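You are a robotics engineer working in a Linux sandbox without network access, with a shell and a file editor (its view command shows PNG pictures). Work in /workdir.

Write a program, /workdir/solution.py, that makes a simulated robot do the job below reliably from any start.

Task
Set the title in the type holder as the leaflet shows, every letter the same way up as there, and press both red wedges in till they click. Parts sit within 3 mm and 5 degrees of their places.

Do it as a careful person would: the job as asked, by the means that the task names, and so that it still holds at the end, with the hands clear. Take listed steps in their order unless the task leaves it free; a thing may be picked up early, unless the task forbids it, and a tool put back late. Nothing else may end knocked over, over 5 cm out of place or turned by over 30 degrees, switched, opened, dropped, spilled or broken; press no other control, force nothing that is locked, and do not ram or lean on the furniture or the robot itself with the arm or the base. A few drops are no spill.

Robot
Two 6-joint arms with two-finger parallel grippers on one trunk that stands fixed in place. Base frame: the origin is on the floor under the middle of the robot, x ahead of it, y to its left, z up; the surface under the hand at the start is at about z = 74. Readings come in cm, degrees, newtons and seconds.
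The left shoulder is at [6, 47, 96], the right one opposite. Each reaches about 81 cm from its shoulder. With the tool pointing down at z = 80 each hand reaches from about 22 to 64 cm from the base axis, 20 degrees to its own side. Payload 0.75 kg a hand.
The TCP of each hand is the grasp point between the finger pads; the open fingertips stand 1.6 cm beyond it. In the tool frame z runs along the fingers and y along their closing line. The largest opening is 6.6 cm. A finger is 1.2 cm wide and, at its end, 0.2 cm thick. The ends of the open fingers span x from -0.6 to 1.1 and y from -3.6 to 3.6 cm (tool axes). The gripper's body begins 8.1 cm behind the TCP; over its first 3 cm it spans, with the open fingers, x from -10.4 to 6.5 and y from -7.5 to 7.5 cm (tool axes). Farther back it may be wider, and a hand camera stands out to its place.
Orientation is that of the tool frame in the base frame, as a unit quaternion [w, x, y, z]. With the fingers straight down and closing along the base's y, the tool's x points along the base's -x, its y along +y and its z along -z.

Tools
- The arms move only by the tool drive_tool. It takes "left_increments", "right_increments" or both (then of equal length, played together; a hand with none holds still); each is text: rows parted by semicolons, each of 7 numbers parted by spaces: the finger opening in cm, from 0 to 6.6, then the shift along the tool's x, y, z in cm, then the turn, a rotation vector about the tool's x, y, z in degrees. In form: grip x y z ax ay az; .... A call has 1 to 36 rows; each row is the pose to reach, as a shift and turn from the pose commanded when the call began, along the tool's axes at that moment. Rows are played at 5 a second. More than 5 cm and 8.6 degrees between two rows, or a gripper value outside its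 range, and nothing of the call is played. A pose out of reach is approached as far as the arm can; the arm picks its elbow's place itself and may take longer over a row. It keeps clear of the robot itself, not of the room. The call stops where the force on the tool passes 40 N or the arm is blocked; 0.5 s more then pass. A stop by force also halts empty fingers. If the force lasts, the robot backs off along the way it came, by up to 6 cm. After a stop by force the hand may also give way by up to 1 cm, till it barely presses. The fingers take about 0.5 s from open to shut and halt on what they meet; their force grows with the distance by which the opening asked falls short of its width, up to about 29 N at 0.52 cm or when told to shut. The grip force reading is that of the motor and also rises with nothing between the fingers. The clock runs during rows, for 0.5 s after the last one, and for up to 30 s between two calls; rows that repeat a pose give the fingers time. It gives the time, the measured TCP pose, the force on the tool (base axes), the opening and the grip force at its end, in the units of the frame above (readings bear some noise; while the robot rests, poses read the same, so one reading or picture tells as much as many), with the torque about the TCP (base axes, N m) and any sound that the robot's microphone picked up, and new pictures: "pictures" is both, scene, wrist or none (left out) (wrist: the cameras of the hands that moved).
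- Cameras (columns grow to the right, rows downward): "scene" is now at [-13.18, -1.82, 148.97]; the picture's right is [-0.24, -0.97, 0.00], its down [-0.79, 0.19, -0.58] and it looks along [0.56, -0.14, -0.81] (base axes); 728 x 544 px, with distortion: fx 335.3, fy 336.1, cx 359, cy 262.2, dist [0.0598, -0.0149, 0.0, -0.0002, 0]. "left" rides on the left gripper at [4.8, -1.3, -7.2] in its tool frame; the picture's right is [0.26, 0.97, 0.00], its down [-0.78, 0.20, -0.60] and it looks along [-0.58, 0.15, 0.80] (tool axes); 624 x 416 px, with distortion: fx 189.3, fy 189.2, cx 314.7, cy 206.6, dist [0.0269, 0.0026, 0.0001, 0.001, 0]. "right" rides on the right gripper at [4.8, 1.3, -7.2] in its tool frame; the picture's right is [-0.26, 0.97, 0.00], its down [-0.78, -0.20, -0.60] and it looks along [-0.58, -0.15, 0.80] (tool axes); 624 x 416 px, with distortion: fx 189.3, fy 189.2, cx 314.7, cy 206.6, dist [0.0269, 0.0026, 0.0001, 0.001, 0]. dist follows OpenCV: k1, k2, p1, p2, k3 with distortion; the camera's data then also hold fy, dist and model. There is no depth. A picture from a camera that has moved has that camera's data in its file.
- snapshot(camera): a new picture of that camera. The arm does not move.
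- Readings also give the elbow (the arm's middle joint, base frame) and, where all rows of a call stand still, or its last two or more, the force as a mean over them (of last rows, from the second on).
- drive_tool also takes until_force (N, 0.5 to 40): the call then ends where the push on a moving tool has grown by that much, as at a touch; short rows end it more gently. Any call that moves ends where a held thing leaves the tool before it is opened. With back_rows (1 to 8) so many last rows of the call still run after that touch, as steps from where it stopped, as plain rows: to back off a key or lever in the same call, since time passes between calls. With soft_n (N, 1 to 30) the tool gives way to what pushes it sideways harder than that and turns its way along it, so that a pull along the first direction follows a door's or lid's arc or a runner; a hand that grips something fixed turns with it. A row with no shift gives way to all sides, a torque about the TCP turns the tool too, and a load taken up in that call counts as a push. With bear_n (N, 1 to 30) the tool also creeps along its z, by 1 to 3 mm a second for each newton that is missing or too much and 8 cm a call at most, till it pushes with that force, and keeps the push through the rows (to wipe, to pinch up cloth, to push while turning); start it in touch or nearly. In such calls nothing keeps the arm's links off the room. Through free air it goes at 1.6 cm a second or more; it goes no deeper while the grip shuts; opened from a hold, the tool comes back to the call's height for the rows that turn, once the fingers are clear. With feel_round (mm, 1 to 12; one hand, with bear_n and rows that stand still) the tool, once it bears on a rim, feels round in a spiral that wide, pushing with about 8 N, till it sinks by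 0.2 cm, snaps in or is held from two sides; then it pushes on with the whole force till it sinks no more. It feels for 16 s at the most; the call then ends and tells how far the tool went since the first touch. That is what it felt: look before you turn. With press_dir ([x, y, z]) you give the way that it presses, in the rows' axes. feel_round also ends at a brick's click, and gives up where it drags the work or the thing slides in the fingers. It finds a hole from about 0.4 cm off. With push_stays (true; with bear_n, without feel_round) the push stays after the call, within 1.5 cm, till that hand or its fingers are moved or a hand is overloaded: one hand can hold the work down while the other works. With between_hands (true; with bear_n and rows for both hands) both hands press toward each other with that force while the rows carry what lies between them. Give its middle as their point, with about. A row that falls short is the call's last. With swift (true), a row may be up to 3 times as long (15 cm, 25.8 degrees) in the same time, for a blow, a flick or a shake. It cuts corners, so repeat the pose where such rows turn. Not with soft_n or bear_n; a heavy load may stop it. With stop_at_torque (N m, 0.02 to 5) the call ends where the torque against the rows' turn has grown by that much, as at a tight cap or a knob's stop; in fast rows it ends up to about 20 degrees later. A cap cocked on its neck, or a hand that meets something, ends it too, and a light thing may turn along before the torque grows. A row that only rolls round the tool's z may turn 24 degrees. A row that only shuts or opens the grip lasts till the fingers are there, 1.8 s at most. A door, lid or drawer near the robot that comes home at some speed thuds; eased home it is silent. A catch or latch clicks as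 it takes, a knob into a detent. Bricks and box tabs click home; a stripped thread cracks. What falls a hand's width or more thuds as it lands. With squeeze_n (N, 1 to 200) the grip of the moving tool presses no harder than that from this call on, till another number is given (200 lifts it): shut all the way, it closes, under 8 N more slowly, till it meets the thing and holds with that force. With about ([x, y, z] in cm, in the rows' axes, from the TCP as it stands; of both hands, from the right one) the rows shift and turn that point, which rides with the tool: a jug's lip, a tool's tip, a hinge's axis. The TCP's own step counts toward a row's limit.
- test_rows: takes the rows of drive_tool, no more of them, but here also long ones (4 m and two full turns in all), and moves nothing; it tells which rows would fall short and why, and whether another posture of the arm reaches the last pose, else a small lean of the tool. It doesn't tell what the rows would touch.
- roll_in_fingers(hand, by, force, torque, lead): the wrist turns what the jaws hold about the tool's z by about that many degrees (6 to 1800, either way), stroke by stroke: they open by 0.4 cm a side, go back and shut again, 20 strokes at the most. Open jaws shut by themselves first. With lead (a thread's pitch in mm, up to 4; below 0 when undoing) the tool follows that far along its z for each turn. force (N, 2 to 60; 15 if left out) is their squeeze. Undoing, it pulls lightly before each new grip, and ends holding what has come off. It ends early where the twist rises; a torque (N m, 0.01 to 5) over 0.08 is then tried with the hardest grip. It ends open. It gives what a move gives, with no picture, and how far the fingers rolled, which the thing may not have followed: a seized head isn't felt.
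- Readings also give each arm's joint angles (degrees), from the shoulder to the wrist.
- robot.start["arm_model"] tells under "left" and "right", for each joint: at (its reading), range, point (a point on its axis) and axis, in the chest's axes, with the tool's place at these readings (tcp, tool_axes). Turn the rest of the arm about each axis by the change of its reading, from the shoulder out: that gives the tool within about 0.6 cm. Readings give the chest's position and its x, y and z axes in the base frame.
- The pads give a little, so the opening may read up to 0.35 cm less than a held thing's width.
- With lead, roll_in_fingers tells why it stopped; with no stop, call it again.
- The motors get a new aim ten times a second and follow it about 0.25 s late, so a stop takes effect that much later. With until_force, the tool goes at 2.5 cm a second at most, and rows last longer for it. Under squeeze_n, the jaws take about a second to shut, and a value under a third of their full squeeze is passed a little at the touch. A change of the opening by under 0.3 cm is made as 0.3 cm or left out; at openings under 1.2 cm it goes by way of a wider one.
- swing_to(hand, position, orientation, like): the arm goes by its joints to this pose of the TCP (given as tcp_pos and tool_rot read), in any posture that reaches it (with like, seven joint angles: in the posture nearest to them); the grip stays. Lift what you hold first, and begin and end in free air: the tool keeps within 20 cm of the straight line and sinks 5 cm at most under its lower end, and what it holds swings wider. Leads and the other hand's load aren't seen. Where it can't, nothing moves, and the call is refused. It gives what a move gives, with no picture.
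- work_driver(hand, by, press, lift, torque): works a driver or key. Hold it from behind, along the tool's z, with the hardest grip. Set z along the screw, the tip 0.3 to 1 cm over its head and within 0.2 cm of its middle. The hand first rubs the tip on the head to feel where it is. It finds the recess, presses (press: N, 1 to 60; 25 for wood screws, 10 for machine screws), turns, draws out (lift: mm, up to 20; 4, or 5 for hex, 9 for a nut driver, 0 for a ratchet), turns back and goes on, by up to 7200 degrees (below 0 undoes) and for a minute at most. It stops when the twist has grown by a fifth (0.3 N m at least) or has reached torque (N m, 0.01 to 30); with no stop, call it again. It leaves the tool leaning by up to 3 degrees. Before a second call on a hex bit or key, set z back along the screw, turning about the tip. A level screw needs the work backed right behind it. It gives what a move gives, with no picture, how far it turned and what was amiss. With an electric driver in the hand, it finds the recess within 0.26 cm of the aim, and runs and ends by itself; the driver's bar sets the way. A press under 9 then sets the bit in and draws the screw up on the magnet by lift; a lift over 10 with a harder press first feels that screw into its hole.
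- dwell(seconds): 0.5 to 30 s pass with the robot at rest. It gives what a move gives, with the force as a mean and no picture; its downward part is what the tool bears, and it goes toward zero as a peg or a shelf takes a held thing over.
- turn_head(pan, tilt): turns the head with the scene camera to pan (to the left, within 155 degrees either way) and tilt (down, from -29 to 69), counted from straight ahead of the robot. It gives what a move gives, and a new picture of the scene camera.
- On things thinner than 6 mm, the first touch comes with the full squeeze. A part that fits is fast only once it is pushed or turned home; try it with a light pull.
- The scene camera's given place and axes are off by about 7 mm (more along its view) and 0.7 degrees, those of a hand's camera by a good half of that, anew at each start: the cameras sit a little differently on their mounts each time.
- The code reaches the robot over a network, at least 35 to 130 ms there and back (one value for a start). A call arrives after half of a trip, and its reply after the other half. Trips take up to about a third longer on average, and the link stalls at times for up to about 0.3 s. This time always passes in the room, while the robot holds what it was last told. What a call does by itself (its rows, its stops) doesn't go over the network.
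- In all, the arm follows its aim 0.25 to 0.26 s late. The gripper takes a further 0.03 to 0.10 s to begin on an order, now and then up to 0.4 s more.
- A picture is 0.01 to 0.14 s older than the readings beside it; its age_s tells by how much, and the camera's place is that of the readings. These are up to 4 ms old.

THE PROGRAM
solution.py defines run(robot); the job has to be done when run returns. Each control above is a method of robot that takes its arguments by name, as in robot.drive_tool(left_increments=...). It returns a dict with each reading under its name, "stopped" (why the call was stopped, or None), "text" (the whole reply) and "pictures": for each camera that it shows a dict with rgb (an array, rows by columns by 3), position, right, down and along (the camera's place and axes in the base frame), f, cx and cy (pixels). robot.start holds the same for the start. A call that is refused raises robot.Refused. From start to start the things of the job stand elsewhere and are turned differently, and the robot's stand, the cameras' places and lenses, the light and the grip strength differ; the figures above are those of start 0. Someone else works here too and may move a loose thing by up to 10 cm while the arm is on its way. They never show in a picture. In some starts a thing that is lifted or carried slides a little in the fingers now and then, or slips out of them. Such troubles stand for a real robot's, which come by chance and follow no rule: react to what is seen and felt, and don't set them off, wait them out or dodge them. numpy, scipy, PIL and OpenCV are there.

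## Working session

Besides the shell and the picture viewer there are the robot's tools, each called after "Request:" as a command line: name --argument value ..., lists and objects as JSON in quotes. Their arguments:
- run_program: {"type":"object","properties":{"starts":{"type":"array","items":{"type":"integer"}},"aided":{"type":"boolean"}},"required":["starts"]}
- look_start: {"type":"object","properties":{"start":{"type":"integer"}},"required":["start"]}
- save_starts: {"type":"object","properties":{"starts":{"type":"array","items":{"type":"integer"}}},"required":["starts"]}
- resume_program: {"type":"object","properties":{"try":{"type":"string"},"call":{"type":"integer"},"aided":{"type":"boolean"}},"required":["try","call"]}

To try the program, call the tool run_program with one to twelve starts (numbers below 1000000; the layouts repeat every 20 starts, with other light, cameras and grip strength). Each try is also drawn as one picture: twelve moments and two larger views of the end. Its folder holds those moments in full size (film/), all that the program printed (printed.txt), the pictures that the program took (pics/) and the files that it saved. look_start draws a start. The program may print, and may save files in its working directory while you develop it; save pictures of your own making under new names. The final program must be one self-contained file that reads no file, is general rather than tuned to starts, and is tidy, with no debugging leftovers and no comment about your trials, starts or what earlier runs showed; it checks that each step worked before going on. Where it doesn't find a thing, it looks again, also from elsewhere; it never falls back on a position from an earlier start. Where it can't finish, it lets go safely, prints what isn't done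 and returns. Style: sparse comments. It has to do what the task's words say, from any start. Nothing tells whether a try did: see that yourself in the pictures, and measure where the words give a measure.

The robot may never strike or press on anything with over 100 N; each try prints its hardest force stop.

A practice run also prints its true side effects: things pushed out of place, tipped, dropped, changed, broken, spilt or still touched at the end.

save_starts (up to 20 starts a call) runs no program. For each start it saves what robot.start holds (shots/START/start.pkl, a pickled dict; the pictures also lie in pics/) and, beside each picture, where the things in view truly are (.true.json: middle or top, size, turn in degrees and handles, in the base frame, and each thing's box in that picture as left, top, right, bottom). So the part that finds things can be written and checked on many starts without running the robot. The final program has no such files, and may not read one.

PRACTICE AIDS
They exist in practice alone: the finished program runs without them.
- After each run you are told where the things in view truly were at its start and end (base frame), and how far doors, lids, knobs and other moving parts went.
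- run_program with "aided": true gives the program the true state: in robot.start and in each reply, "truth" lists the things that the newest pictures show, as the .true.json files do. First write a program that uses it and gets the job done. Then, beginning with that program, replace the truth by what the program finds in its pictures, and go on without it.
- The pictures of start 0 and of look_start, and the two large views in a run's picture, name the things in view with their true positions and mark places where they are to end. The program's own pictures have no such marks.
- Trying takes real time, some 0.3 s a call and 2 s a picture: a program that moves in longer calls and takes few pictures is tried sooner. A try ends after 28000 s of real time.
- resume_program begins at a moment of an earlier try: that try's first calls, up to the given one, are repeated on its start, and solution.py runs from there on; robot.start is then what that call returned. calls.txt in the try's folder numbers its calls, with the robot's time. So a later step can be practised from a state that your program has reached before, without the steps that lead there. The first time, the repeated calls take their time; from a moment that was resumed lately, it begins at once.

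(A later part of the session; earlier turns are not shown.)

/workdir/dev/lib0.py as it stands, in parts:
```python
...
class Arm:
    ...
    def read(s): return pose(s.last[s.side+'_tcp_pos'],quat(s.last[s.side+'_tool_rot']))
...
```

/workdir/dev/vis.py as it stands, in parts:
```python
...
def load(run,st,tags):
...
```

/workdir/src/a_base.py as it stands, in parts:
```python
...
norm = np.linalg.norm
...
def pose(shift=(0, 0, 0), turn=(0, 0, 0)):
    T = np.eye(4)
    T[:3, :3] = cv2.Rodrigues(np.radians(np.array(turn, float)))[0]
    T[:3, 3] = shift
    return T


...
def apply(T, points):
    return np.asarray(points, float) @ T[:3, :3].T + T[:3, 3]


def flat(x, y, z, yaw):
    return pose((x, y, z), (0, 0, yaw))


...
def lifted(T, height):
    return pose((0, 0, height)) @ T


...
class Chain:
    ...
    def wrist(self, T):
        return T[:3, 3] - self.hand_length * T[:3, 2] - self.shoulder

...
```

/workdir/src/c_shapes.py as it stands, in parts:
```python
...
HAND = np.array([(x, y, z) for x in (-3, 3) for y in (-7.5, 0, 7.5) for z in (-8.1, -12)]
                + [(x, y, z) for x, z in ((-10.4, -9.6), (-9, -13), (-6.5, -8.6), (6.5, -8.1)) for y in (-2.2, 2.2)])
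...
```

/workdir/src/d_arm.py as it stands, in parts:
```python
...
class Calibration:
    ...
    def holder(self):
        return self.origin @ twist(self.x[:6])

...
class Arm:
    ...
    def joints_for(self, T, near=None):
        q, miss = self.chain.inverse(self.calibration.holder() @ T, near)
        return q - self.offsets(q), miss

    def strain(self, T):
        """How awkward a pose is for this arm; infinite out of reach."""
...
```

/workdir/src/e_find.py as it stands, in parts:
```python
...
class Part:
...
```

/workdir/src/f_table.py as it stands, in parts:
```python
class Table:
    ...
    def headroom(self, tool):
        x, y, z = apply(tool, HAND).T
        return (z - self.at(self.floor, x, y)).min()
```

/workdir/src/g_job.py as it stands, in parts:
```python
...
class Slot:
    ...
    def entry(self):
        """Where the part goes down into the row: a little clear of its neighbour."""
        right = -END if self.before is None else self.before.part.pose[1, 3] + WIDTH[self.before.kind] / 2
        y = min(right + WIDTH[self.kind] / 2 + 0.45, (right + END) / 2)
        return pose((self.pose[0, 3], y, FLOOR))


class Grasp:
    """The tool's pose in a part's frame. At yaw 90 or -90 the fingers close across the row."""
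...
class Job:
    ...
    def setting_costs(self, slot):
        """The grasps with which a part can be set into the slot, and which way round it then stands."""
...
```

```bash
cd /workdir; cat src/e_find.py src/f_table.py
```

```text
# ---------------------------------------------------------------- finding things

def seek_holder(view, near, reach, turns):
    """Best match of the holder's top view around a guess: (score, pose)."""
    step, half = 0.25, np.array([11.5, 10.5])
    x, y = np.meshgrid(*(np.arange(-round(h / step), round(h / step) + 1) * step for h in half), indexing='ij')
    template = np.zeros((*x.shape, 2), np.float32)
    template[(x > 4.7) & (np.abs(y) < 0.8)] = -0.9, 0.8
    template[(np.abs(x) < 4.76) & (np.abs(y) < 9)] = -0.6, -0.9
    template[(np.abs(np.abs(x) - ROW_X) < ROW_HALF) & (np.abs(y) < END)] = -0.85, -0.9
    cut = int(5 / step)
    template, best = blur(template, 0.8)[cut:], (-1, near)
    for turn in turns:
        plane = near @ flat(0, 0, 1.6, turn)
        img, seen = view.rectify(plane, half + reach, step)
        score = correlate(tone(img)[cut:], seen[cut:], template)
        i, j = np.unravel_index(score.argmax(), score.shape)
        if score[i, j] > best[0]:
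            best = score[i, j], plane @ pose((i * step - reach, j * step - reach, -1.6))
    return best


class Part:
    def __init__(self, kind, T, score=0.0):
        self.kind, self.pose, self.score = kind, T, score

    def __repr__(self): return '%s(%.1f %.1f %.2f %.0f q%.2f)' % (self.kind, *self.pose[:3, 3], yaw_of(self.pose), self.score)  # DBG

    def apart(self, T):
        return norm((self.pose - T)[:2, 3])


def top_templates(kinds):
    """Top views of the kinds at every turn on a 0.1 cm grid, as masks and zero-mean unit patterns."""
    def paint(polygons, turn):
        canvas = np.zeros((4 * 39, 4 * 39), np.uint8)
        for polygon in polygons:
            points = polygon[:, :2] @ flat(0, 0, 0, turn)[:2, :2].T * 40 + 77.5
            cv2.fillPoly(canvas, [np.round(points[:, ::-1]).astype(np.int32)], 1)
        return cv2.resize(canvas.astype(np.float32), (39, 39), interpolation=cv2.INTER_AREA)

    names, masks, patterns = [], [], []
    for kind in kinds:
        half = np.array(HEAD if kind == 'wedge' else (DEPTH, WIDTH[kind])) / 2
        shape, window = (glyph(kind), half + 0.03) if kind in LETTERS else ([slab(*half, 0)], half + 0.45)
        for turn in range(0, 180 if kind in SYMMETRIC else 360, 10):
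            mask = paint([slab(*np.maximum(window, [0, 1]), 0)], turn).ravel()
            pattern = blur(paint(shape, turn), 0.8).ravel()
            pattern -= pattern @ mask / mask.sum()
            names.append((kind, turn))
            masks.append(mask)
            patterns.append(mask * pattern / np.sqrt(mask @ pattern ** 2))
    return names, np.array(masks), np.array(patterns)


TEMPLATES = {kinds[0]: top_templates(kinds) for kinds in (LETTERS, ['spacer'], ['wedge'])}


def cue_for(family, img, seen):
    """The picture that tells this family of parts best, and a map of where one may be."""
    r, g, b = np.moveaxis(np.log(img + 8), -1, 0)
    feature = {'spacer': b - r + 0.3 * g, 'wedge': 1.5 * r - g - 0.2 * b}.get(family, g)
    feature = np.where(seen > 0, feature, np.median(feature[seen > 0])).astype(np.float32)
    if family in LETTERS:
        strokes = cv2.morphologyEx(feature, cv2.MORPH_TOPHAT, cv2.getStructuringElement(cv2.MORPH_ELLIPSE, (8, 8)))
        return feature, blur(strokes, 6.5)[..., 0] / 0.11
    blob = (blur(feature, 4) - blur(feature, 16))[..., 0]
    return feature, blob / 0.1 if family == 'spacer' else blob / 0.2 * (blur(r - g, 3)[..., 0] > 0.55)


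def refine(view, kind, T, doubt, free=None, coarse=True):
    T, _, match = fit(view, FACES[kind], T, doubt, free, levels=(2, 2, 2) * coarse + (1,) * 5)
    return Part(kind, T, match)


def find_parts(view, centre, reach, support, allowed=lambda x, y: True):
    """Upright parts within reach of a point; support(x, y) is the height that they stand on."""
    parts, eye = [], view.camera[:3, 3]
    for family, (names, masks, patterns) in TEMPLATES.items():
        plane = pose((*centre[:2], support(*centre[:2]) + HEIGHT[family]))
        img, seen = view.rectify(plane, (reach + 2.6, reach + 2.6), 0.1)
        if seen.sum() < 500:
            continue
        feature, cue = cue_for(family, img, seen)
        peaks = (cue > 1) & (cue == ndimage.maximum_filter(cue, 19)) & (ndimage.uniform_filter(seen, 21) > 0.93)
        peaks = np.argwhere(peaks[25:-25, 25:-25]) + 25
        for i, j in sorted(peaks, key=lambda p: -cue[p[0], p[1]])[:14]:
            windows = np.lib.stride_tricks.sliding_window_view(feature[i - 25:i + 26, j - 25:j + 26], (39, 39))
            windows = windows.reshape(169, -1) - feature[i, j]
            variance = windows ** 2 @ masks.T - (windows @ masks.T) ** 2 / masks.sum(1)
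            scores = windows @ patterns.T / np.sqrt(variance + 0.002 * masks.sum(1))
            shift, best = np.unravel_index(scores.argmax(), scores.shape)
            kind, turn = names[best]
            top = plane[:3, 3] + np.r_[np.add((i, j), divmod(shift, 13)) - 6 - len(seen) // 2, 0] * 0.1
            if scores.max() < 0.6 or not allowed(*top[:2]):
                continue
            z = support(*top[:2])
            top = eye + (top - eye) * (z + HEIGHT[kind] - eye[2]) / (top[2] - eye[2])
            turns = (0, 45, 90, 135) if kind == 'O' else (0,)
            part = max((refine(view, kind, flat(*top[:2], z, turn + t), spread(0.3, 0.3, 0.25, 0.5, 0.5, 20))
                        for t in turns), key=lambda p: p.score)
            part.ncc = scores.max(); part.cue = cue[i, j]  # DBG
            if part.score > 0.5 and scores.max() + part.score > 1.3:
                part.score = (part.score + scores.max()) / 2
                parts.append(part)
    parts.sort(key=lambda p: -p.score)
    return [p for n, p in enumerate(parts) if all(p.apart(other.pose) > 1.2 for other in parts[:n])]


class Table:
    """What the head camera shows round the holder: the galleys, and how high the hand has to stay."""
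    STEP, HALF = 0.5, np.array([36, 56])

    def __init__(self, view):
        self.galleys = self.seek_galleys(view)
        img, seen = view.rectify(np.eye(4), self.HALF, self.STEP)
        self.x, self.y = x, y = np.meshgrid(*(np.arange(-h, h + 0.1, self.STEP) for h in self.HALF), indexing='ij')
        shades = blur(tone(img), 0.7)
        edges = np.hypot(cv2.Sobel(shades, -1, 1, 0), cv2.Sobel(shades, -1, 0, 1)).max(2) / 8 > 0.07
        self.off_holder = np.minimum(np.maximum(np.abs(x) - 4.8, np.abs(y) - 9), np.hypot(x - x.clip(0, 11), y) - 1)
        self.off_galleys = np.min([self.outside(g, x, y) for g in self.galleys] + [x * 0 + 99], 0)
        near_parts = np.min([self.outside(g, x - dx, y) for g in self.galleys for dx in (0, 2.5)] + [x * 0 + 99], 0)
        foreign = (edges | (seen == 0)) & (self.off_holder > 2.8) & (near_parts > 2)
        self.off_foreign = ndimage.distance_transform_edt(~foreign) * self.STEP
        backdrop = np.where(foreign & (x > 13), x, 99).min(0)
        self.floor = np.max([np.where(np.minimum(self.off_galleys, self.off_holder) < 2, 4.9, 3),
                             8.7 * (self.off_foreign < 2), 4 * (x + 1 - ndimage.minimum_filter1d(backdrop, 7))], 0)

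    @staticmethod
    def outside(galley, x, y):
        u, v = np.tensordot(galley[:2, :2].T, [x - galley[0, 3], y - galley[1, 3]], 1)
        return np.maximum(np.abs(u) - GALLEY[0], np.abs(v) - GALLEY[1])

    def seek_galleys(self, view):
        template = np.zeros((51, 33, 2), np.float32)
        template[4:-4, 4:-4] = -1, 0.5
        found, plane = [], pose((0, 0, GALLEY[2]))
        for turn in range(-90, 90, 4):
            img, seen = view.rectify(plane @ flat(0, 0, 0, turn), (48, 48), self.STEP)
            score = correlate(tone(img), seen, blur(template, 0.7))
            for i, j in np.argwhere((score > 0.6) & (score == ndimage.maximum_filter(score, 15))):
                shift = (np.array([i, j]) + [25, 16]) * self.STEP - 48
                found.append((score[i, j], flat(0, 0, 0, turn) @ pose((*shift, 0))))
        galleys = []
        for _, T in sorted(found, key=lambda f: -f[0]):
            if 12 < norm(T[:2, 3]) < 40 and all(norm((T - g)[:2, 3]) > 11 for g in galleys):
                galleys.append(T)
                say('galley', '%.2f' % _, T[:2, 3], '%.0f' % yaw_of(T))  # DBG
        return galleys[:2]

    def at(self, layer, x, y):
        return ndimage.map_coordinates(layer, (np.array([x, y]).reshape(2, -1) + self.HALF[:, None]) / self.STEP,
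                                       order=0, mode='nearest')

    def support(self, x, y):
        if abs(x) < 4.8 and abs(y) < 9:
            return FLOOR
        return GALLEY[2] if self.at(self.off_galleys, x, y)[0] < 0 else 0.0

    def headroom(self, tool):
        x, y, z = apply(tool, HAND).T
        return (z - self.at(self.floor, x, y)).min()
```

```bash
cd /workdir; cat src/g_job.py; cat dev/ex6.py dev/t4.py dev/env.py dev/m.py
```

```text
# ---------------------------------------------------------------- the job

# As on the leaflet: each row from right to left, the row by the handle first.
ROWS = ((ROW_X, ('P', 'O', 'C', 'K', 'E', 'T', 'wedge')),
        (-ROW_X, ('spacer', 'M', 'E', 'M', 'O', 'spacer', 'wedge')))
TABLE_Z, CARRY = 74.0, 5.4


class Slot:
    def __init__(self, kind, x, y, before):
        self.kind, self.before, self.part, self.locked = kind, before, None, False
        self.pose = pose((x, y, FLOOR))

    def entry(self):
        """Where the part goes down into the row: a little clear of its neighbour."""
        right = -END if self.before is None else self.before.part.pose[1, 3] + WIDTH[self.before.kind] / 2
        y = min(right + WIDTH[self.kind] / 2 + 0.45, (right + END) / 2)
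        return pose((self.pose[0, 3], y, FLOOR))


class Grasp:
    """The tool's pose in a part's frame. At yaw 90 or -90 the fingers close across the row."""

    def __init__(self, arm, kind, yaw, lean):
        self.arm, self.kind, self.yaw, self.lean = arm, kind, yaw, lean
        self.across = yaw % 180 == 90
        self.height = {'wedge': 1.95, 'spacer': 1.2}.get(kind, 1.3)
        self.span = (HEAD if kind == 'wedge' else (DEPTH, WIDTH[kind]))[0 if self.across else 1]
        self.opening = self.span + 1.3
        self.tool = (flat(0, 0, self.height, yaw) @ hand_pose((-0.004 * lean, 0, 0), 0, lean) @ pose(-TIP))

    def __repr__(self): return '<%s %s yaw %d lean %d>' % (self.arm.side, self.kind, self.yaw, self.lean)  # DBG


def level(T):
    return flat(*T[:3, 3], yaw_of(T))


class Job:
    def __init__(self, robot):
        self.robot, self.calibration = robot, Calibration()
        self.arms = [Arm(robot, side, self.calibration) for side in ('right', 'left')]
        self.slots, self.loose, self.active, self.held = [], [], None, None
        for x, kinds in ROWS:
            for i, kind in enumerate(kinds):
                y = -END + sum(WIDTH[k] for k in kinds[:i]) + WIDTH[kind] / 2
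                self.slots.append(Slot(kind, x, y, self.slots[-1] if i else None))

    # ------------------------------------------------------------ getting ready

    def prepare(self):
        for arm in self.arms:
            arm.move(hand_pose((32, 24 * arm.sign, 99), 0, 0), touching=True)
            arm.swing(hand_pose((32, 24 * arm.sign, 99), 0, 0))
            for where, yaw, lean in (((44, 22, 100), 0, -75), ((44, 28, 102), 15, -85), ((38, 10, 92), 0, 10)):
                arm.move(hand_pose(np.multiply(where, (1, arm.sign, 1)), yaw * arm.sign, lean))
                if calibrate_mount(arm):
                    break
            arm.move(hand_pose((31, 45 * arm.sign, 99), 20 * arm.sign, 0), grip=6.6)
        self.find_holder()
        for arm in self.arms:
            self.calibrate(arm)
            self.survey(arm)

    def find_holder(self):
        for pan, tilt in ((0, 50), (20, 55), (-20, 55), (0, 40)):
            view = View(self.robot.turn_head(pan=pan, tilt=tilt)['pictures']['scene'])
            guess = seek_holder(view, flat(45, 0, TABLE_Z, 0), 28, range(-180, 180, 10))[1]
            score, guess = seek_holder(view, guess, 2, range(-6, 7, 2))
            T, _, match = fit(view, HOLDER, guess, spread(0.5, 0.5, 0.1, 0.5, 0.5, 2), levels=(1,) * 6)
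            say('holder', '%.2f %.2f' % (score, match), T[:3, 3], '%.1f' % yaw_of(T))  # DBG
            if score > 0.6 and match > 0.5:
                self.calibration.origin = flat(*T[:2, 3], TABLE_Z, yaw_of(T))
                view.camera = inv(self.calibration.origin) @ view.camera
                self.table = Table(view)
                SHOTS.append(dict(side='scene', reply={'pictures': {'scene': self.robot.snapshot(camera='scene')['pictures']['scene']}}, camera=view.camera, tag='scene')); cv2.imwrite('floor.png', np.hstack([view.rectify(np.eye(4), Table.HALF, .5)[0][::-1, ::-1, ::-1], np.dstack([self.table.floor[::-1, ::-1] * 15] * 3)]))  # DBG
                return
        raise Trouble('the type holder is not in sight')

    def calibrate(self, arm):
        """Learns the arm's errors from looks at the holder."""
        good, s = 0, arm.sign
        arm.tag = 'calibrate'  # DBG
        for x, y, z, yaw, lean in ((-3, 9, 14, 90, 30), (-4, 5, 10, 60, 30), (-3, 6, 9, 115, 30), (-7, 7, 9, 90, 10),
                                   (-5, 11, 16, 75, 25), (-2, 6, 11, 90, 33), (-6, 4, 12, 100, 20)):
            view = self.look_from(arm, hand_pose((x, s * y, z), s * yaw, lean), grip=6.6)
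            if good == 0:
                score, T = seek_holder(view, np.eye(4), 3.5, range(-8, 9, 2))
                T, info, match = fit(view, HOLDER, T, spread(0.4, 0.4, 0.7, 3, 3, 2), levels=(2,) * 7 + (1,) * 4)
                say('first look', '%.2f %.2f' % (score, match), untwist(T))  # DBG
                if score > 0.6 and match > 0.5:
                    self.calibration.learn(view, T, info)
                    good = 1
            else:
                good += self.locate_holder(view) is not None
            if good == 4:
                return
        if good < 2:
            raise Trouble('the %s hand cannot make out the holder' % arm.side)

    def locate_holder(self, view, held=None):
        """Updates the calibration; returns where this view shows the holder, or None."""
        free, doubt = view.free.copy(), self.calibration.doubt(view)
        for part in self.loose + [slot.part for slot in self.slots if slot.part] + [held] * (held is not None):
            view.hide(free, inv(view.camera) @ part.pose, BOX[part.kind], 3)
        T, info, match = fit(view, HOLDER, np.eye(4), doubt, free)
        jump = untwist(T)
        say('  holder', jump, '%.2f' % match, '%.1f' % (jump @ inv(doubt) @ jump))  # DBG
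        if match < 0.5 or jump @ inv(doubt) @ jump > 40:
            return None
        return self.calibration.learn(view, T, info)

    def survey(self, arm, spots=None):
        if spots is None:
            spots = [(g @ pose((along, 0, 0)))[:2, 3] for g in self.table.galleys for along in (-5, 5)
                     if g[1, 3] * arm.sign > 0]
        arm.tag = 'survey'  # DBG
        for x, y in spots:
            views = [hand_pose((x - back, y + 3 * arm.sign, 11), yaw * arm.sign, lean)
                     for back in (0, 3, 6, 10) for yaw, lean in ((90, 25), (120, 25), (60, 10))]
            T = next((T for T in views if arm.strain(T) < 2 and self.table.headroom(T) > 1), None)
            if T is not None:
                self.note_parts(self.look_from(arm, T, grip=6.6), 13)

    def note_parts(self, view, reach, centre=None):
        """Brings the list of loose parts up to date with what the view shows."""
        centre = view.camera[:3, 3] if centre is None else centre
        table = self.table

        def allowed(x, y):
            return table.at(table.off_holder, x, y)[0] > 0 and (
                table.at(table.off_foreign, x, y)[0] > 1 or table.at(table.off_galleys, x, y)[0] < 0)

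        found = find_parts(view, centre, reach, table.support, allowed)
        for part in found:
            part.slant = part.apart(view.camera) / view.camera[2, 3]
            part.score -= 0.3 * part.slant
            old = [p for p in self.loose if p.apart(part.pose) < 1.5]
            if not old or part.score > old[0].score - 0.05:
                self.loose = [p for p in self.loose if p not in old] + [part]
        say('  seen', found)  # DBG
        return found

    # ------------------------------------------------------------ moving about

    def rest(self, arm):
        return hand_pose((-15, 30 * arm.sign, 17), 70 * arm.sign, 15)

    def travel(self, arm, goal, rise=0.0, **options):
        """Goes to a pose by a way that keeps above the things on the table; the other arm makes room first."""
        if self.active not in (None, arm):
            other, self.active = self.active, None
            self.travel(other, self.rest(other), hold=0)
        self.active = arm
        start, best = arm.tool(), None
        start = lifted(start, max(rise, 8.3 - start[2, 3], 0))
        first = arm.line(start, speed=2) if norm(start - arm.tool()) > 0.3 else []
        q = first[-1] if first else arm.q
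        for back, up in ((0, 0), (0, 3), (6, 2), (12, 4)):
            path = arm.sweep(q, goal)
            if back or up:
                via = pose((-back, 0, up)) @ arm.tool_at(path[len(path) // 2])
                path = arm.sweep(q, via)
                path += arm.sweep(path[-1], goal)
            room = min(self.table.headroom(arm.tool_at(p)) for p in path)
            if best is None or room > best[0] + 0.3:
                best = room, path
            if room > 0.5:
                break
        if not arm.follow(first + best[1], **options):
            raise Trouble('the %s arm was stopped on its way' % arm.side)

    def look_from(self, arm, T, grip=None):
        self.travel(arm, T, grip=grip, hold=2, picture=True)
        return arm.look()

    # ------------------------------------------------------------ planning

    def grasps(self, kind):
        return [Grasp(arm, kind, yaw, lean) for arm in self.arms for yaw in (-90, 90, 0, 180)
                for lean in (33, 27, 20, 12, 3, -8, -18)]

    def cost(self, grasp, T, others=()):
        """How hard it is to hold a part at pose T with this grasp; infinite if it cannot be done."""
        tool = T @ grasp.tool
        if self.table.headroom(tool) < 0:
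            return np.inf
        blade = np.vstack([FINGER[0][:4] * (1 - s) + FINGER[0][[4, 8, 7, 9]] * s for s in (0, 0.15, 0.3)])
        points = apply(tool, np.vstack(both_fingers([blade], grasp.opening)))
        for part in others:
            local = apply(inv(part.pose), points)
            if np.all((local > BOX[part.kind].min(0) - 0.2) & (local < BOX[part.kind].max(0) + 0.2), 1).any():
                return np.inf
        strain = grasp.arm.strain(tool)
        return strain if np.isinf(strain) else max(strain, grasp.arm.strain(lifted(tool, 4)))

    def setting_costs(self, slot):
        """The grasps with which a part can be set into the slot, and which way round it then stands."""
        options = []
        for grasp in self.grasps(slot.kind):
            for turn in (0, 180) if slot.kind in SYMMETRIC else (0,):
                if grasp.across and grasp.lean > 10:
                    cost = max(self.cost(grasp, T @ flat(0, 0, 0, turn)) for T in (slot.entry(), slot.pose))
                    options.append((cost + abs(grasp.lean - 28) / 15, grasp, turn))
        return [option for option in options if option[0] < np.inf]

    def free_spots(self, skip=None):
        table = self.table
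        room = np.min([table.off_holder, table.off_galleys, table.off_foreign]
                      + [np.hypot(table.x - p.pose[0, 3], table.y - p.pose[1, 3]) - 2
                         for p in self.loose if p is not skip], 0)
        spots = []
        for x, y in ((-11, 0), (-12, 5), (-12, -5)):
            merit = np.minimum(room, 5) - 0.3 * np.hypot(table.x - x, table.y - y)
            spots.append([layer.flat[merit.argmax()] for layer in (table.x, table.y)])
        return spots

    def plan(self, slot):
        """The cheapest next leg: (part, grasp, where to put it down or None, turn in the slot)."""
        settings, legs = self.setting_costs(slot), []
        parts = [p for p in self.loose if p.kind == slot.kind]
        others = {part: [p for p in self.loose if p is not part] for part in parts}
        for part in parts:
            legs += [(cost + self.cost(grasp, level(part.pose), others[part]) + part.apart(slot.pose) / 50,
                      part, grasp, None, turn) for cost, grasp, turn in settings]
        if min([leg[0] for leg in legs] + [np.inf]) > 5:
            for part in parts:
                stops = [flat(x, y, 0, yaw) for x, y in self.free_spots(part) for yaw in range(-180, 180, 30)]
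                onward = [min([cost + self.cost(grasp, T) for cost, grasp, _ in settings] + [np.inf]) for T in stops]
                for grasp in self.grasps(slot.kind):
                    cost = self.cost(grasp, level(part.pose), others[part])
                    cost += 3 + abs(grasp.lean - 25) / 25 + (not grasp.across) + part.apart(slot.pose) / 50
                    legs += [(cost + rest + self.cost(grasp, T) + abs(untwist(inv(T) @ part.pose)[5]) / 200,
                              part, grasp, T, 0) for T, rest in zip(stops, onward) if cost + rest < np.inf]
        best = min(legs, key=lambda leg: leg[0], default=[np.inf])
        if best[0] == np.inf:
            raise Trouble('no %s is in reach' % slot.kind)
        say('PLAN', '%.1f' % best[0], best[1], best[2], None if best[3] is None else (best[3][:2, 3], round(yaw_of(best[3]))), best[4])  # DBG
        return best[1:]

    # ------------------------------------------------------------ handling

    def pick(self, part, grasp):
        """Takes the part up. False if it is not where it was."""
        arm, lift = grasp.arm, HEIGHT[part.kind] - grasp.height + 2.2
        arm.tag = 'pick ' + part.kind  # DBG
        self.travel(arm, lifted(level(part.pose) @ grasp.tool, max(lift, 5)), grip=grasp.opening, hold=0)
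        for attempt in range(3):
            arm.move(lifted(level(part.pose) @ grasp.tool, lift), speed=1.5, hold=2, picture=True)
            view = arm.look()
            self.loose.remove(part)
            seen = [p for p in self.note_parts(view, 3, part.pose[:3, 3]) if p.kind == part.kind]
            seen = min(seen, key=lambda p: p.apart(part.pose), default=None)
            if seen is None:
                return False
            if part.kind in SYMMETRIC and (inv(part.pose) @ seen.pose)[0, 0] < 0:
                seen.pose = seen.pose @ flat(0, 0, 0, 180)
            change, part = untwist(inv(part.pose) @ seen.pose), seen
            if norm(change[:2]) > 2 or abs(change[5]) > 15:
                return False
            if norm(change[:2]) < 0.7 and abs(change[5]) < 5:
                break
        goal = level(part.pose) @ grasp.tool
        arm.move(lifted(goal, lift - 1.7), speed=1)
        arm.creep((lifted(goal, 0.3) - arm.tool())[:3, 3])
        arm.creep((goal - arm.tool())[:3, 3])
        in_hand = inv(arm.tool()) @ part.pose
        arm.fingers(0, rows=3)
        say('  gripped', arm.gap, arm.reply[arm.side + '_grip_force'], (arm.tool() - goal)[:3, 3])  # DBG
        if not -0.45 < arm.gap - grasp.span < 0.15:
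            arm.relax(grasp.opening)
            raise Trouble('the fingers did not close on the %s as they should' % part.kind)
        self.loose.remove(part)
        in_hand = inv(grasp.tool) @ pose((inv(grasp.tool)[:3, :3].T @ ((in_hand - inv(grasp.tool))[:3, 3] * [1, 0, 1])))
        self.held = Part(part.kind, in_hand)
        arm.move(lifted(arm.tool(), CARRY - part.pose[2, 3]), speed=1.2, hold=2, picture=True, touching=True)
        self.check_hold(arm.look(), grasp)
        return True

    def check_hold(self, view, grasp):
        """Measures how the part sits in the fingers."""
        if view.gap < grasp.span - 0.6:
            self.held = None
            raise Trouble('the %s slipped out' % grasp.kind)
        pivot = adjoint(flat(0, 0, grasp.height, 0 if grasp.across else 90))
        doubt = pivot @ spread(0.06, 0.3, 0.15, 3, 0.7, 1) @ pivot.T
        part = refine(view, grasp.kind, view.tool @ self.held.pose, doubt)
        say('  held', untwist(inv(self.held.pose) @ inv(view.tool) @ part.pose), 'vs nominal', untwist(grasp.tool @ inv(view.tool) @ part.pose), '%.2f' % part.score)  # DBG
        if part.score > 0.5:
            self.held.pose = inv(view.tool) @ part.pose
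        return part

    def hand_for(self, T, grasp):
        """The tool's pose that brings the held part to T."""
        nominal = T @ grasp.tool
        return pose((T - nominal @ self.held.pose)[:3, 3]) @ nominal

    def short_of(self, T, arm):
        return (T - arm.tool() @ self.held.pose)[:3, 3]

    def let_go(self, grasp, opening):
        arm = grasp.arm
        part = Part(grasp.kind, level(arm.tool() @ self.held.pose))
        arm.relax(opening)
        self.held = None
        arm.move(lifted(arm.tool(), HEIGHT[grasp.kind] - grasp.height + 2.2), speed=1, hold=2, picture=True)
        return part, arm.look()

    def put_down(self, grasp, T):
        arm = grasp.arm
        arm.tag = 'put ' + grasp.kind  # DBG
        self.travel(arm, self.hand_for(lifted(T, CARRY), grasp), hold=0)
        arm.move(self.hand_for(lifted(T, 1), grasp), speed=1.5, hold=2, picture=True)
        self.check_hold(arm.look(), grasp)
        for _ in range(4):
            before = arm.tool()[2, 3]
            step = min(0.9, max(0.4, -self.short_of(T, arm)[2]))
            arm.creep(-step * UP)
            if before - arm.tool()[2, 3] < step - 0.22 and self.short_of(T, arm)[2] > -0.35:
                break
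        say('  down at', self.short_of(T, arm))  # DBG
        part, view = self.let_go(grasp, grasp.opening)
        self.note_parts(view, 3, part.pose[:3, 3])

    def insert(self, grasp, slot, turn):
        arm, spin = grasp.arm, flat(0, 0, 0, turn)
        arm.tag = 'insert ' + grasp.kind  # DBG
        entry = slot.entry() @ spin
        self.travel(arm, self.hand_for(lifted(entry, CARRY - FLOOR), grasp), hold=0)
        arm.move(self.hand_for(lifted(entry, 2.8), grasp), speed=1.2, hold=2, picture=True)
        view = arm.look()
        holder = self.locate_holder(view, self.check_hold(view, grasp))
        if holder is not None:
            entry = pose(apply(holder, entry[:3, 3]) - entry[:3, 3]) @ entry
        rim = RIM - FLOOR
        arm.move(self.hand_for(lifted(entry, rim + 0.55), grasp), speed=0.7)
        for _ in range(4):
            short = self.short_of(lifted(entry, rim + 0.25), arm)
            if abs(short[0]) < 0.06 and abs(short[1]) < 0.15:
                break
            arm.creep(short)
        arm.creep(self.short_of(lifted(entry, 0.3), arm))
        for side in (0.15, -0.15, 0.3, -0.3, 0):
            short = self.short_of(lifted(entry, 0.3), arm)
            if short[2] > -0.35:
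                break
            arm.creep(np.array([short[0] + side, 0, -0.1]))
        else:
            raise Trouble('the %s does not go into its row' % slot.kind)
        if slot.kind != 'wedge':
            slide = self.short_of(lifted(entry, 0.15), arm) * [0, 1, 1] + [0, -1.0, 0]
            arm.move(pose(slide) @ arm.tool(), speed=0.5, touching=True)
        say('  in at', -self.short_of(slot.pose, arm))  # DBG
        part, view = self.let_go(grasp, grasp.span + 0.7)
        part.pose[2, 3] = FLOOR
        slot.part = part
        holder = self.locate_holder(view)
        seen = refine(view, slot.kind, part.pose, spread(0.2, 0.3, 0.4, 2, 2, 2))
        say('  SET', seen, untwist(inv(slot.pose @ spin) @ seen.pose))  # DBG
        if seen.score > 0.5:
            part.pose[1, 3] = seen.pose[1, 3]

    def fill(self, slot):
        for _ in range(6):
            part, grasp, stop, turn = self.plan(slot)
            if not self.pick(part, grasp):
                self.survey(grasp.arm)
            elif stop is not None:
                self.put_down(grasp, stop)
            else:
                return self.insert(grasp, slot, turn)
        raise Trouble('the %s could not be set' % slot.kind)


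def run(robot):
    job=Job(robot)
    try:
        job.prepare(); say('LOOSE',job.loose)
        for slot in job.slots[:7]:
            job.fill(slot); pickle.dump(SHOTS,open('shots.pkl','wb'))
    except Exception: say(traceback.format_exc()); print('crash')
    pickle.dump(SHOTS,open('shots.pkl','wb'))
exec(open('dev/env.py').read())
import json
def kind_of(t): return 'wedge' if 'wedge' in t['name'] else 'spacer' if 'spacer' in t['name'] else {v:k for k,v in WIDTH.items()}[t['size'][0]]
ims=[]
for st in map(int,sys.argv[1:]):
    class R: start=pickle.load(open(f'shots/{st}/start.pkl','rb'))
    job=Job(R); v=View(R.start['pictures']['scene'])
    sc,T=seek_holder(v,flat(50,-4,74,0),5,range(-4,5,2)); T=fit(v,HOLDER,T,spread(.5,.5,.1,.5,.5,2),levels=(1,)*6)[0]
    v.camera=inv(flat(*T[:2,3],74,yaw_of(T)))@v.camera; job.calibration.origin=flat(50.5,-4,74,0); t0=time.time(); job.table=Table(v); print('table',time.time()-t0)
    ims.append(bgr(np.hstack([v.rectify(np.eye(4),Table.HALF,.5)[0][::-1,::-1],np.dstack([job.table.floor[::-1,::-1]*15]*3)]),1.6))
    if len(sys.argv)>2: continue
    for t in json.load(open(f'shots/{st}/pics/000_scene.true.json'))['things']:
        if any(w in t['name'] for w in('letter','spacer','wedge')): job.loose.append(Part(kind_of(t),inv(job.calibration.origin)@flat(*t['centre'][:2],74.8,t['yaw']+90)))
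    job.table.floor=np.minimum(job.table.floor,np.where((job.table.y<-32)|(job.table.x>16),99,4.9))
    for slot in job.slots:
        while 1:
            t0=time.time(); part,grasp,stop,turn=job.plan(slot); print('   %.1fs'%(time.time()-t0))
            if stop is None: break
            part.pose=stop
        job.loose.remove(part); slot.part=Part(slot.kind,slot.pose)
cv2.imwrite('v/a.png',grid(ims,2))
import sys,glob
sys.path.insert(0,'/workdir/dev')
for _f in sorted(glob.glob('/workdir/src/[a-y]_*.py')): exec(compile(open(_f).read(),_f,'exec'))
def say(*a): print(*a)
def grid(ims,cols):
    h=max(i.shape[0] for i in ims); w=max(i.shape[1] for i in ims)
    ims=[cv2.copyMakeBorder(np.ascontiguousarray(i),0,h-i.shape[0],0,w-i.shape[1],cv2.BORDER_CONSTANT) for i in ims]
    while len(ims)%cols: ims.append(ims[0]*0)
    return np.vstack([np.hstack(ims[i:i+cols]) for i in range(0,len(ims),cols)])
def bgr(a,sc=1,gain=1): return cv2.resize((a*gain).clip(0,255).astype(np.uint8)[...,::-1],None,fx=sc,fy=sc,interpolation=cv2.INTER_CUBIC)
def shots(run):
    out=[]
    for s in pickle.load(open(glob.glob(f'/workdir/runs/{run}*')[0]+'/shots.pkl','rb')):
        v=View(s['reply']['pictures'][s['side']]); v.__dict__.update(s); v.whole=v.free.copy()
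        if s['side']!='scene':
            v.gap=s['reply'][s['side']+'_finger_gap']
            for piece in both_fingers([FINGER[0],np.vstack([FINGER[0][4:],FINGER[1],FINGER_ROOT])],v.gap): v.hide(v.free,inv(v.mount),piece)
        out.append(v)
    return out
def overlay(view,faces,T,img,sc,col=(0,255,0),off=(0,0)):
    X=inv(view.camera)@T; eye=inv(X)[:3,3]
    for P,n,key in faces:
        if (eye-P[0])@n<=0: continue
        C=in_front(apply(X,P))
        if len(C)>2: cv2.polylines(img,[np.round(((view.project(C)-off+.5)*sc-.5)*16).astype(np.int32)],True,col,1,cv2.LINE_AA,4)
    return img
def around(view,T,r,sc,gain=1):
    u,v=view.project(apply(inv(view.camera)@T,[[0,0,0]]))[0].round().astype(int)
    im=cv2.copyMakeBorder(view.img,400,400,400,400,0)[v+400-r:v+400+r,u+400-r:u+400+r]
    return bgr(im,sc,gain),(u-r,v-r)
def label(im,t): return cv2.putText(np.ascontiguousarray(im),str(t),(3,14),0,.45,(0,255,255))
import sys, cv2, numpy as np
# m.py out scale cols files...   (prefix r: rotates by 180)
out,sc,cols=sys.argv[1],float(sys.argv[2]),int(sys.argv[3])
ims=[]
for f in sys.argv[4:]:
    rot=f.startswith('r:'); f=f[2:] if rot else f
    crop=None
    if '@' in f: f,c=f.split('@'); crop=[int(x) for x in c.split(',')]
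    im=cv2.imread(f)
    if crop: im=im[crop[1]:crop[3],crop[0]:crop[2]]
    if rot: im=im[::-1,::-1]
    im=cv2.resize(im,None,fx=sc,fy=sc,interpolation=cv2.INTER_CUBIC)
    cv2.putText(im,f.split('/')[-1][:-4],(5,18),0,.55,(0,255,255),1)
    ims.append(im)
h=max(i.shape[0] for i in ims); w=max(i.shape[1] for i in ims)
ims=[cv2.copyMakeBorder(i,0,h-i.shape[0],0,w-i.shape[1],cv2.BORDER_CONSTANT) for i in ims]
while len(ims)%cols: ims.append(ims[0]*0)
cv2.imwrite(out,np.vstack([np.hstack(ims[i:i+cols]) for i in range(0,len(ims),cols)]))
```

View /workdir/start0/pics/000_scene.png

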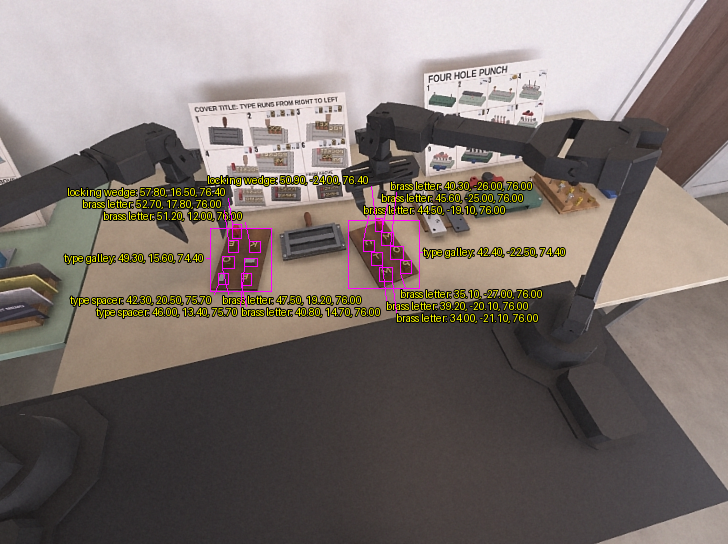

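```bash
cd /workdir; cat > dev/t5.py <<'E'
exec(open('dev/env.py').read())
import json
class R: start=pickle.load(open(f'shots/0/start.pkl','rb'))
job=Job(R); job.calibration.origin=flat(50.5,-4,74,0)
for arm in job.arms:
    print(arm.side, arm.chain.hand_length, arm.chain.shoulder, arm.chain.limits.tolist())
    for slot in job.slots:
        s=''
        for lean in (20,27,33,38):
            g=Grasp(arm,slot.kind,90*arm.sign,lean); T=slot.pose@g.tool
            q,m=arm.joints_for(T)
            s+=' | %d: %.1f el%.0f wp%.0f hr%.1f'%(lean,norm(arm.chain.wrist(job.calibration.holder()@T)),q[2],q[4],apply(T,HAND)[:,2].min())
        print('%-7s'%slot.kind,s)
for st in range(20):
    h=[t for t in json.load(open(f'shots/{st}/pics/000_scene.true.json'))['things'] if 'holder' in t['name']]
    print(st,[ (t.get('centre'),t['yaw']) for t in h],end='; ')
E
OMP_NUM_THREADS=1 python3 dev/t5.py
```

```text
right 19.974831663871413 [  5.99 -47.    95.99] [[-175.0, 175.0], [-104.0, 70.0], [2.0, 178.0], [-175.0, 175.0], [-105.0, 126.0], [-175.0, 175.0]]
P        | 20: 55.4 el59 wp57 hr9.1 | 27: 54.2 el64 wp52 hr7.3 | 33: 53.3 el68 wp49 hr5.8 | 38: 52.6 el71 wp48 hr4.4
O        | 20: 56.5 el54 wp59 hr9.1 | 27: 55.2 el60 wp53 hr7.3 | 33: 54.2 el64 wp50 hr5.8 | 38: 53.5 el67 wp48 hr4.4
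C        | 20: 57.7 el47 wp62 hr9.1 | 27: 56.4 el54 wp55 hr7.3 | 33: 55.3 el59 wp51 hr5.8 | 38: 54.6 el63 wp49 hr4.4
K        | 20: 58.9 el39 wp65 hr9.1 | 27: 57.5 el48 wp57 hr7.3 | 33: 56.4 el54 wp52 hr5.8 | 38: 55.6 el58 wp49 hr4.4
E        | 20: 60.0 el28 wp70 hr9.1 | 27: 58.5 el41 wp59 hr7.3 | 33: 57.4 el49 wp54 hr5.8 | 38: 56.6 el53 wp50 hr4.4
T        | 20: 61.0 el16 wp85 hr9.1 | 27: 59.5 el33 wp63 hr7.3 | 33: 58.4 el42 wp56 hr5.8 | 38: 57.6 el48 wp52 hr4.4
wedge    | 20: 62.1 el16 wp90 hr9.7 | 27: 60.6 el16 wp71 hr8.0 | 33: 59.4 el34 wp59 hr6.4 | 38: 58.5 el42 wp54 hr5.1
spacer   | 20: 51.7 el74 wp49 hr9.0 | 27: 50.4 el79 wp44 hr7.2 | 33: 49.4 el82 wp42 hr5.7 | 38: 48.7 el84 wp42 hr4.3
M        | 20: 52.8 el70 wp50 hr9.1 | 27: 51.4 el75 wp45 hr7.3 | 33: 50.4 el79 wp43 hr5.8 | 38: 49.6 el81 wp42 hr4.4
E        | 20: 54.0 el65 wp52 hr9.1 | 27: 52.5 el71 wp46 hr7.3 | 33: 51.5 el75 wp43 hr5.8 | 38: 50.7 el78 wp42 hr4.4
M        | 20: 55.2 el60 wp54 hr9.1 | 27: 53.8 el66 wp48 hr7.3 | 33: 52.6 el71 wp44 hr5.8 | 38: 51.8 el74 wp42 hr4.4
O        | 20: 56.8 el52 wp57 hr9.1 | 27: 55.2 el60 wp50 hr7.3 | 33: 54.0 el65 wp45 hr5.8 | 38: 53.2 el69 wp43 hr4.4
spacer   | 20: 57.9 el45 wp60 hr9.0 | 27: 56.3 el54 wp52 hr7.2 | 33: 55.1 el60 wp46 hr5.7 | 38: 54.2 el64 wp43 hr4.3
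wedge    | 20: 58.9 el39 wp64 hr9.7 | 27: 57.2 el50 wp54 hr8.0 | 33: 56.0 el56 wp48 hr6.4 | 38: 55.1 el61 wp45 hr5.1
left 19.97531977215884 [ 5.99 47.   95.99] [[-175.0, 175.0], [-104.0, 70.0], [2.0, 178.0], [-175.0, 175.0], [-105.0, 126.0], [-175.0, 175.0]]
P        | 20: 67.6 el89 wp3 hr9.1 | 27: 66.0 el16 wp135 hr7.3 | 33: 64.6 el16 wp80 hr5.8 | 38: 63.7 el16 wp76 hr4.4
O        | 20: 66.2 el93 wp5 hr9.1 | 27: 64.6 el16 wp89 hr7.3 | 33: 63.3 el16 wp71 hr5.8 | 38: 62.3 el16 wp74 hr4.4
C        | 20: 64.8 el16 wp148 hr9.1 | 27: 63.2 el16 wp85 hr7.3 | 33: 61.9 el16 wp78 hr5.8 | 38: 61.0 el30 wp56 hr4.4
K        | 20: 63.4 el16 wp91 hr9.1 | 27: 61.9 el16 wp72 hr7.3 | 33: 60.6 el16 wp67 hr5.8 | 38: 59.7 el30 wp57 hr4.4
E        | 20: 62.3 el29 wp74 hr9.1 | 27: 60.7 el16 wp73 hr7.3 | 33: 59.5 el32 wp59 hr5.8 | 38: 58.7 el40 wp54 hr4.4
T        | 20: 61.2 el16 wp84 hr9.1 | 27: 59.7 el31 wp64 hr7.3 | 33: 58.5 el41 wp56 hr5.8 | 38: 57.7 el47 wp52 hr4.4
wedge    | 20: 60.1 el25 wp72 hr9.7 | 27: 58.7 el40 wp61 hr8.0 | 33: 57.5 el48 wp54 hr6.4 | 38: 56.7 el52 wp51 hr5.1
spacer   | 20: 64.8 el16 wp132 hr9.0 | 27: 63.1 el16 wp75 hr7.2 | 33: 61.7 el17 wp63 hr5.7 | 38: 60.7 el16 wp59 hr4.3
M        | 20: 63.5 el16 wp80 hr9.1 | 27: 61.7 el16 wp78 hr7.3 | 33: 60.4 el21 wp61 hr5.8 | 38: 59.3 el34 wp52 hr4.4
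E        | 20: 62.0 el31 wp71 hr9.1 | 27: 60.3 el23 wp65 hr7.3 | 33: 59.0 el38 wp54 hr5.8 | 38: 58.0 el45 wp48 hr4.4
M        | 20: 60.5 el16 wp74 hr9.1 | 27: 58.9 el39 wp58 hr7.3 | 33: 57.6 el47 wp51 hr5.8 | 38: 56.6 el53 wp46 hr4.4
O        | 20: 58.9 el38 wp63 hr9.1 | 27: 57.3 el49 wp54 hr7.3 | 33: 56.0 el56 wp48 hr5.8 | 38: 55.1 el60 wp44 hr4.4
spacer   | 20: 57.7 el47 wp60 hr9.0 | 27: 56.1 el55 wp51 hr7.2 | 33: 54.9 el61 wp46 hr5.7 | 38: 54.0 el65 wp43 hr4.3
wedge    | 20: 56.8 el52 wp58 hr9.7 | 27: 55.2 el60 wp51 hr8.0 | 33: 54.0 el65 wp46 hr6.4 | 38: 53.2 el69 wp43 hr5.1
0 []; 1 []; 2 []; 3 []; 4 []; 5 []; 6 []; 7 []; 8 []; 9 []; 10 []; 11 []; 12 []; 13 []; 14 []; 15 []; 16 []; 17 []; 18 []; 19 []; 
```

```bash
cd /workdir; cat > dev/t6.py <<'E'
import sys
src=open('dev/t4.py').read().replace("    for slot in job.slots:\n        while 1:","    for slot in []:\n        while 1:")
exec(src)
for s in job.slots[:5]: s.part=Part(s.kind,s.pose)
slot=job.slots[5]; print(job.loose)
print(slot.entry()[:3,3],job.setting_costs(slot))
for arm in job.arms:
  for lean in (33,27):
    g=Grasp(arm,'T',90*arm.sign,lean)
    for T in (slot.entry(),slot.pose):
        t=T@g.tool; print(g,job.table.headroom(t),arm.strain(t),arm.strain(lifted(t,4)),arm.joints_for(t))
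E
OMP_NUM_THREADS=1 python3 dev/t6.py 0; python3 - <<'E'
import json
for t in json.load(open('/workdir/shots/0/pics/000_scene.true.json'))['things']: print({k:v for k,v in t.items() if k in('name','centre','yaw','size')})
E
```

```text
galley 0.80 [ -8.46 -18.25] 10
galley 0.73 [-1.57 19.44] -18
table 0.254105806350708
[P(-15.4 -23.0 0.80 11 q0.00), O(-3.0 23.2 0.80 -11 q0.00), C(-6.0 -15.1 0.80 99 q0.00), K(0.7 16.0 0.80 -20 q0.00), E(-9.7 18.7 0.80 -15 q0.00), T(-11.3 -16.1 0.80 14 q0.00), spacer(-4.5 17.4 0.80 -101 q0.00), M(-16.5 -17.1 0.80 13 q0.00), E(2.2 21.8 0.80 -15 q0.00), M(-4.9 -21.0 0.80 16 q0.00), O(-10.2 -22.0 0.80 103 q0.00), spacer(-8.2 24.5 0.80 -15 q0.00), wedge(7.3 20.5 0.80 -19 q0.00), wedge(0.4 -20.0 0.80 11 q0.00)]
[2.19 4.36 0.9 ] []
<right T yaw -90 lean 33> 0.8545799056276584 inf 0.19481806060840298 (array([ 37.23,  66.3 ,  40.12,  31.42,  56.39, 113.46]), np.float64(0.0008278978907206628))
<right T yaw -90 lean 33> 0.8545799056276584 0.0 0.0 (array([ 36.87,  65.33,  42.11,  31.87,  55.71, 112.47]), np.float64(0.0005535785278315864))
<right T yaw -90 lean 27> 2.4124949137017797 inf inf (array([ 38.68,  70.45,  29.43,  23.19,  64.35, 121.4 ]), np.float64(1.0425982979375537e-05))
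<right T yaw -90 lean 27> 2.4124949137017797 inf 1.0374999173693975 (array([ 38.35,  68.92,  32.52,  23.58,  63.05, 120.37]), np.float64(2.4174981488936437e-06))
<left T yaw 90 lean 33> 0.8545799056276584 inf inf (array([  36.65,   64.78,   43.21,   32.12,   55.36, -248.09]), np.float64(4.870732630705571e-05))
<left T yaw 90 lean 33> 0.8545799056276584 inf inf (array([  37.  ,   65.71,   41.3 ,   31.68,   56.  , -247.12]), np.float64(6.73276147420841e-05))
<left T yaw 90 lean 27> 2.4124949137017797 inf inf (array([  38.13,   68.12,   34.13,   23.8 ,   62.4 , -240.2 ]), np.float64(2.861896327133214e-05))
<left T yaw 90 lean 27> 2.4124949137017797 inf inf (array([  38.47,   69.52,   31.3 ,   23.42,   63.58, -239.21]), np.float64(6.88502964550718e-05))
{'name': 'brass letter', 'centre': [35.1, -27.0, 76.0], 'size': [1.7, 2.5, 2.3], 'yaw': -79.0}
{'name': 'brass letter', 'centre': [47.5, 19.2, 76.0], 'size': [2.2, 2.5, 2.3], 'yaw': -101.0}
{'name': 'brass letter', 'centre': [44.5, -19.1, 76.0], 'size': [2.0, 2.5, 2.3], 'yaw': 9.0}
{'name': 'brass letter', 'centre': [51.2, 12.0, 76.0], 'size': [1.9, 2.5, 2.3], 'yaw': -110.0}
{'name': 'brass letter', 'centre': [40.8, 14.7, 76.0], 'size': [1.6, 2.5, 2.3], 'yaw': -105.0}
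{'name': 'brass letter', 'centre': [39.2, -20.1, 76.0], 'size': [1.8, 2.5, 2.3], 'yaw': -76.0}
{'name': 'type spacer', 'centre': [46.0, 13.4, 75.7], 'size': [1.3, 2.5, 1.9], 'yaw': 169.0}
{'name': 'brass letter', 'centre': [34.0, -21.1, 76.0], 'size': [2.4, 2.5, 2.3], 'yaw': -77.0}
{'name': 'brass letter', 'centre': [52.7, 17.8, 76.0], 'size': [1.6, 2.5, 2.3], 'yaw': -105.0}
{'name': 'brass letter', 'centre': [45.6, -25.0, 76.0], 'size': [2.4, 2.5, 2.3], 'yaw': -74.0}
{'name': 'brass letter', 'centre': [40.3, -26.0, 76.0], 'size': [2.2, 2.5, 2.3], 'yaw': 13.0}
{'name': 'type spacer', 'centre': [42.3, 20.5, 75.7], 'size': [1.3, 2.5, 1.9], 'yaw': -105.0}
{'name': 'locking wedge', 'centre': [57.8, 16.5, 76.4], 'size': [1.4, 2.5, 3.3], 'yaw': -109.0}
{'name': 'locking wedge', 'centre': [50.9, -24.0, 76.4], 'size': [1.4, 2.5, 3.3], 'yaw': -79.0}
{'name': 'type galley', 'centre': [42.4, -22.5, 74.4], 'size': [12.0, 21.0, 0.8], 'yaw': -79.0}
{'name': 'type galley', 'centre': [49.3, 15.6, 74.4], 'size': [12.0, 21.0, 0.8], 'yaw': -105.0}
```

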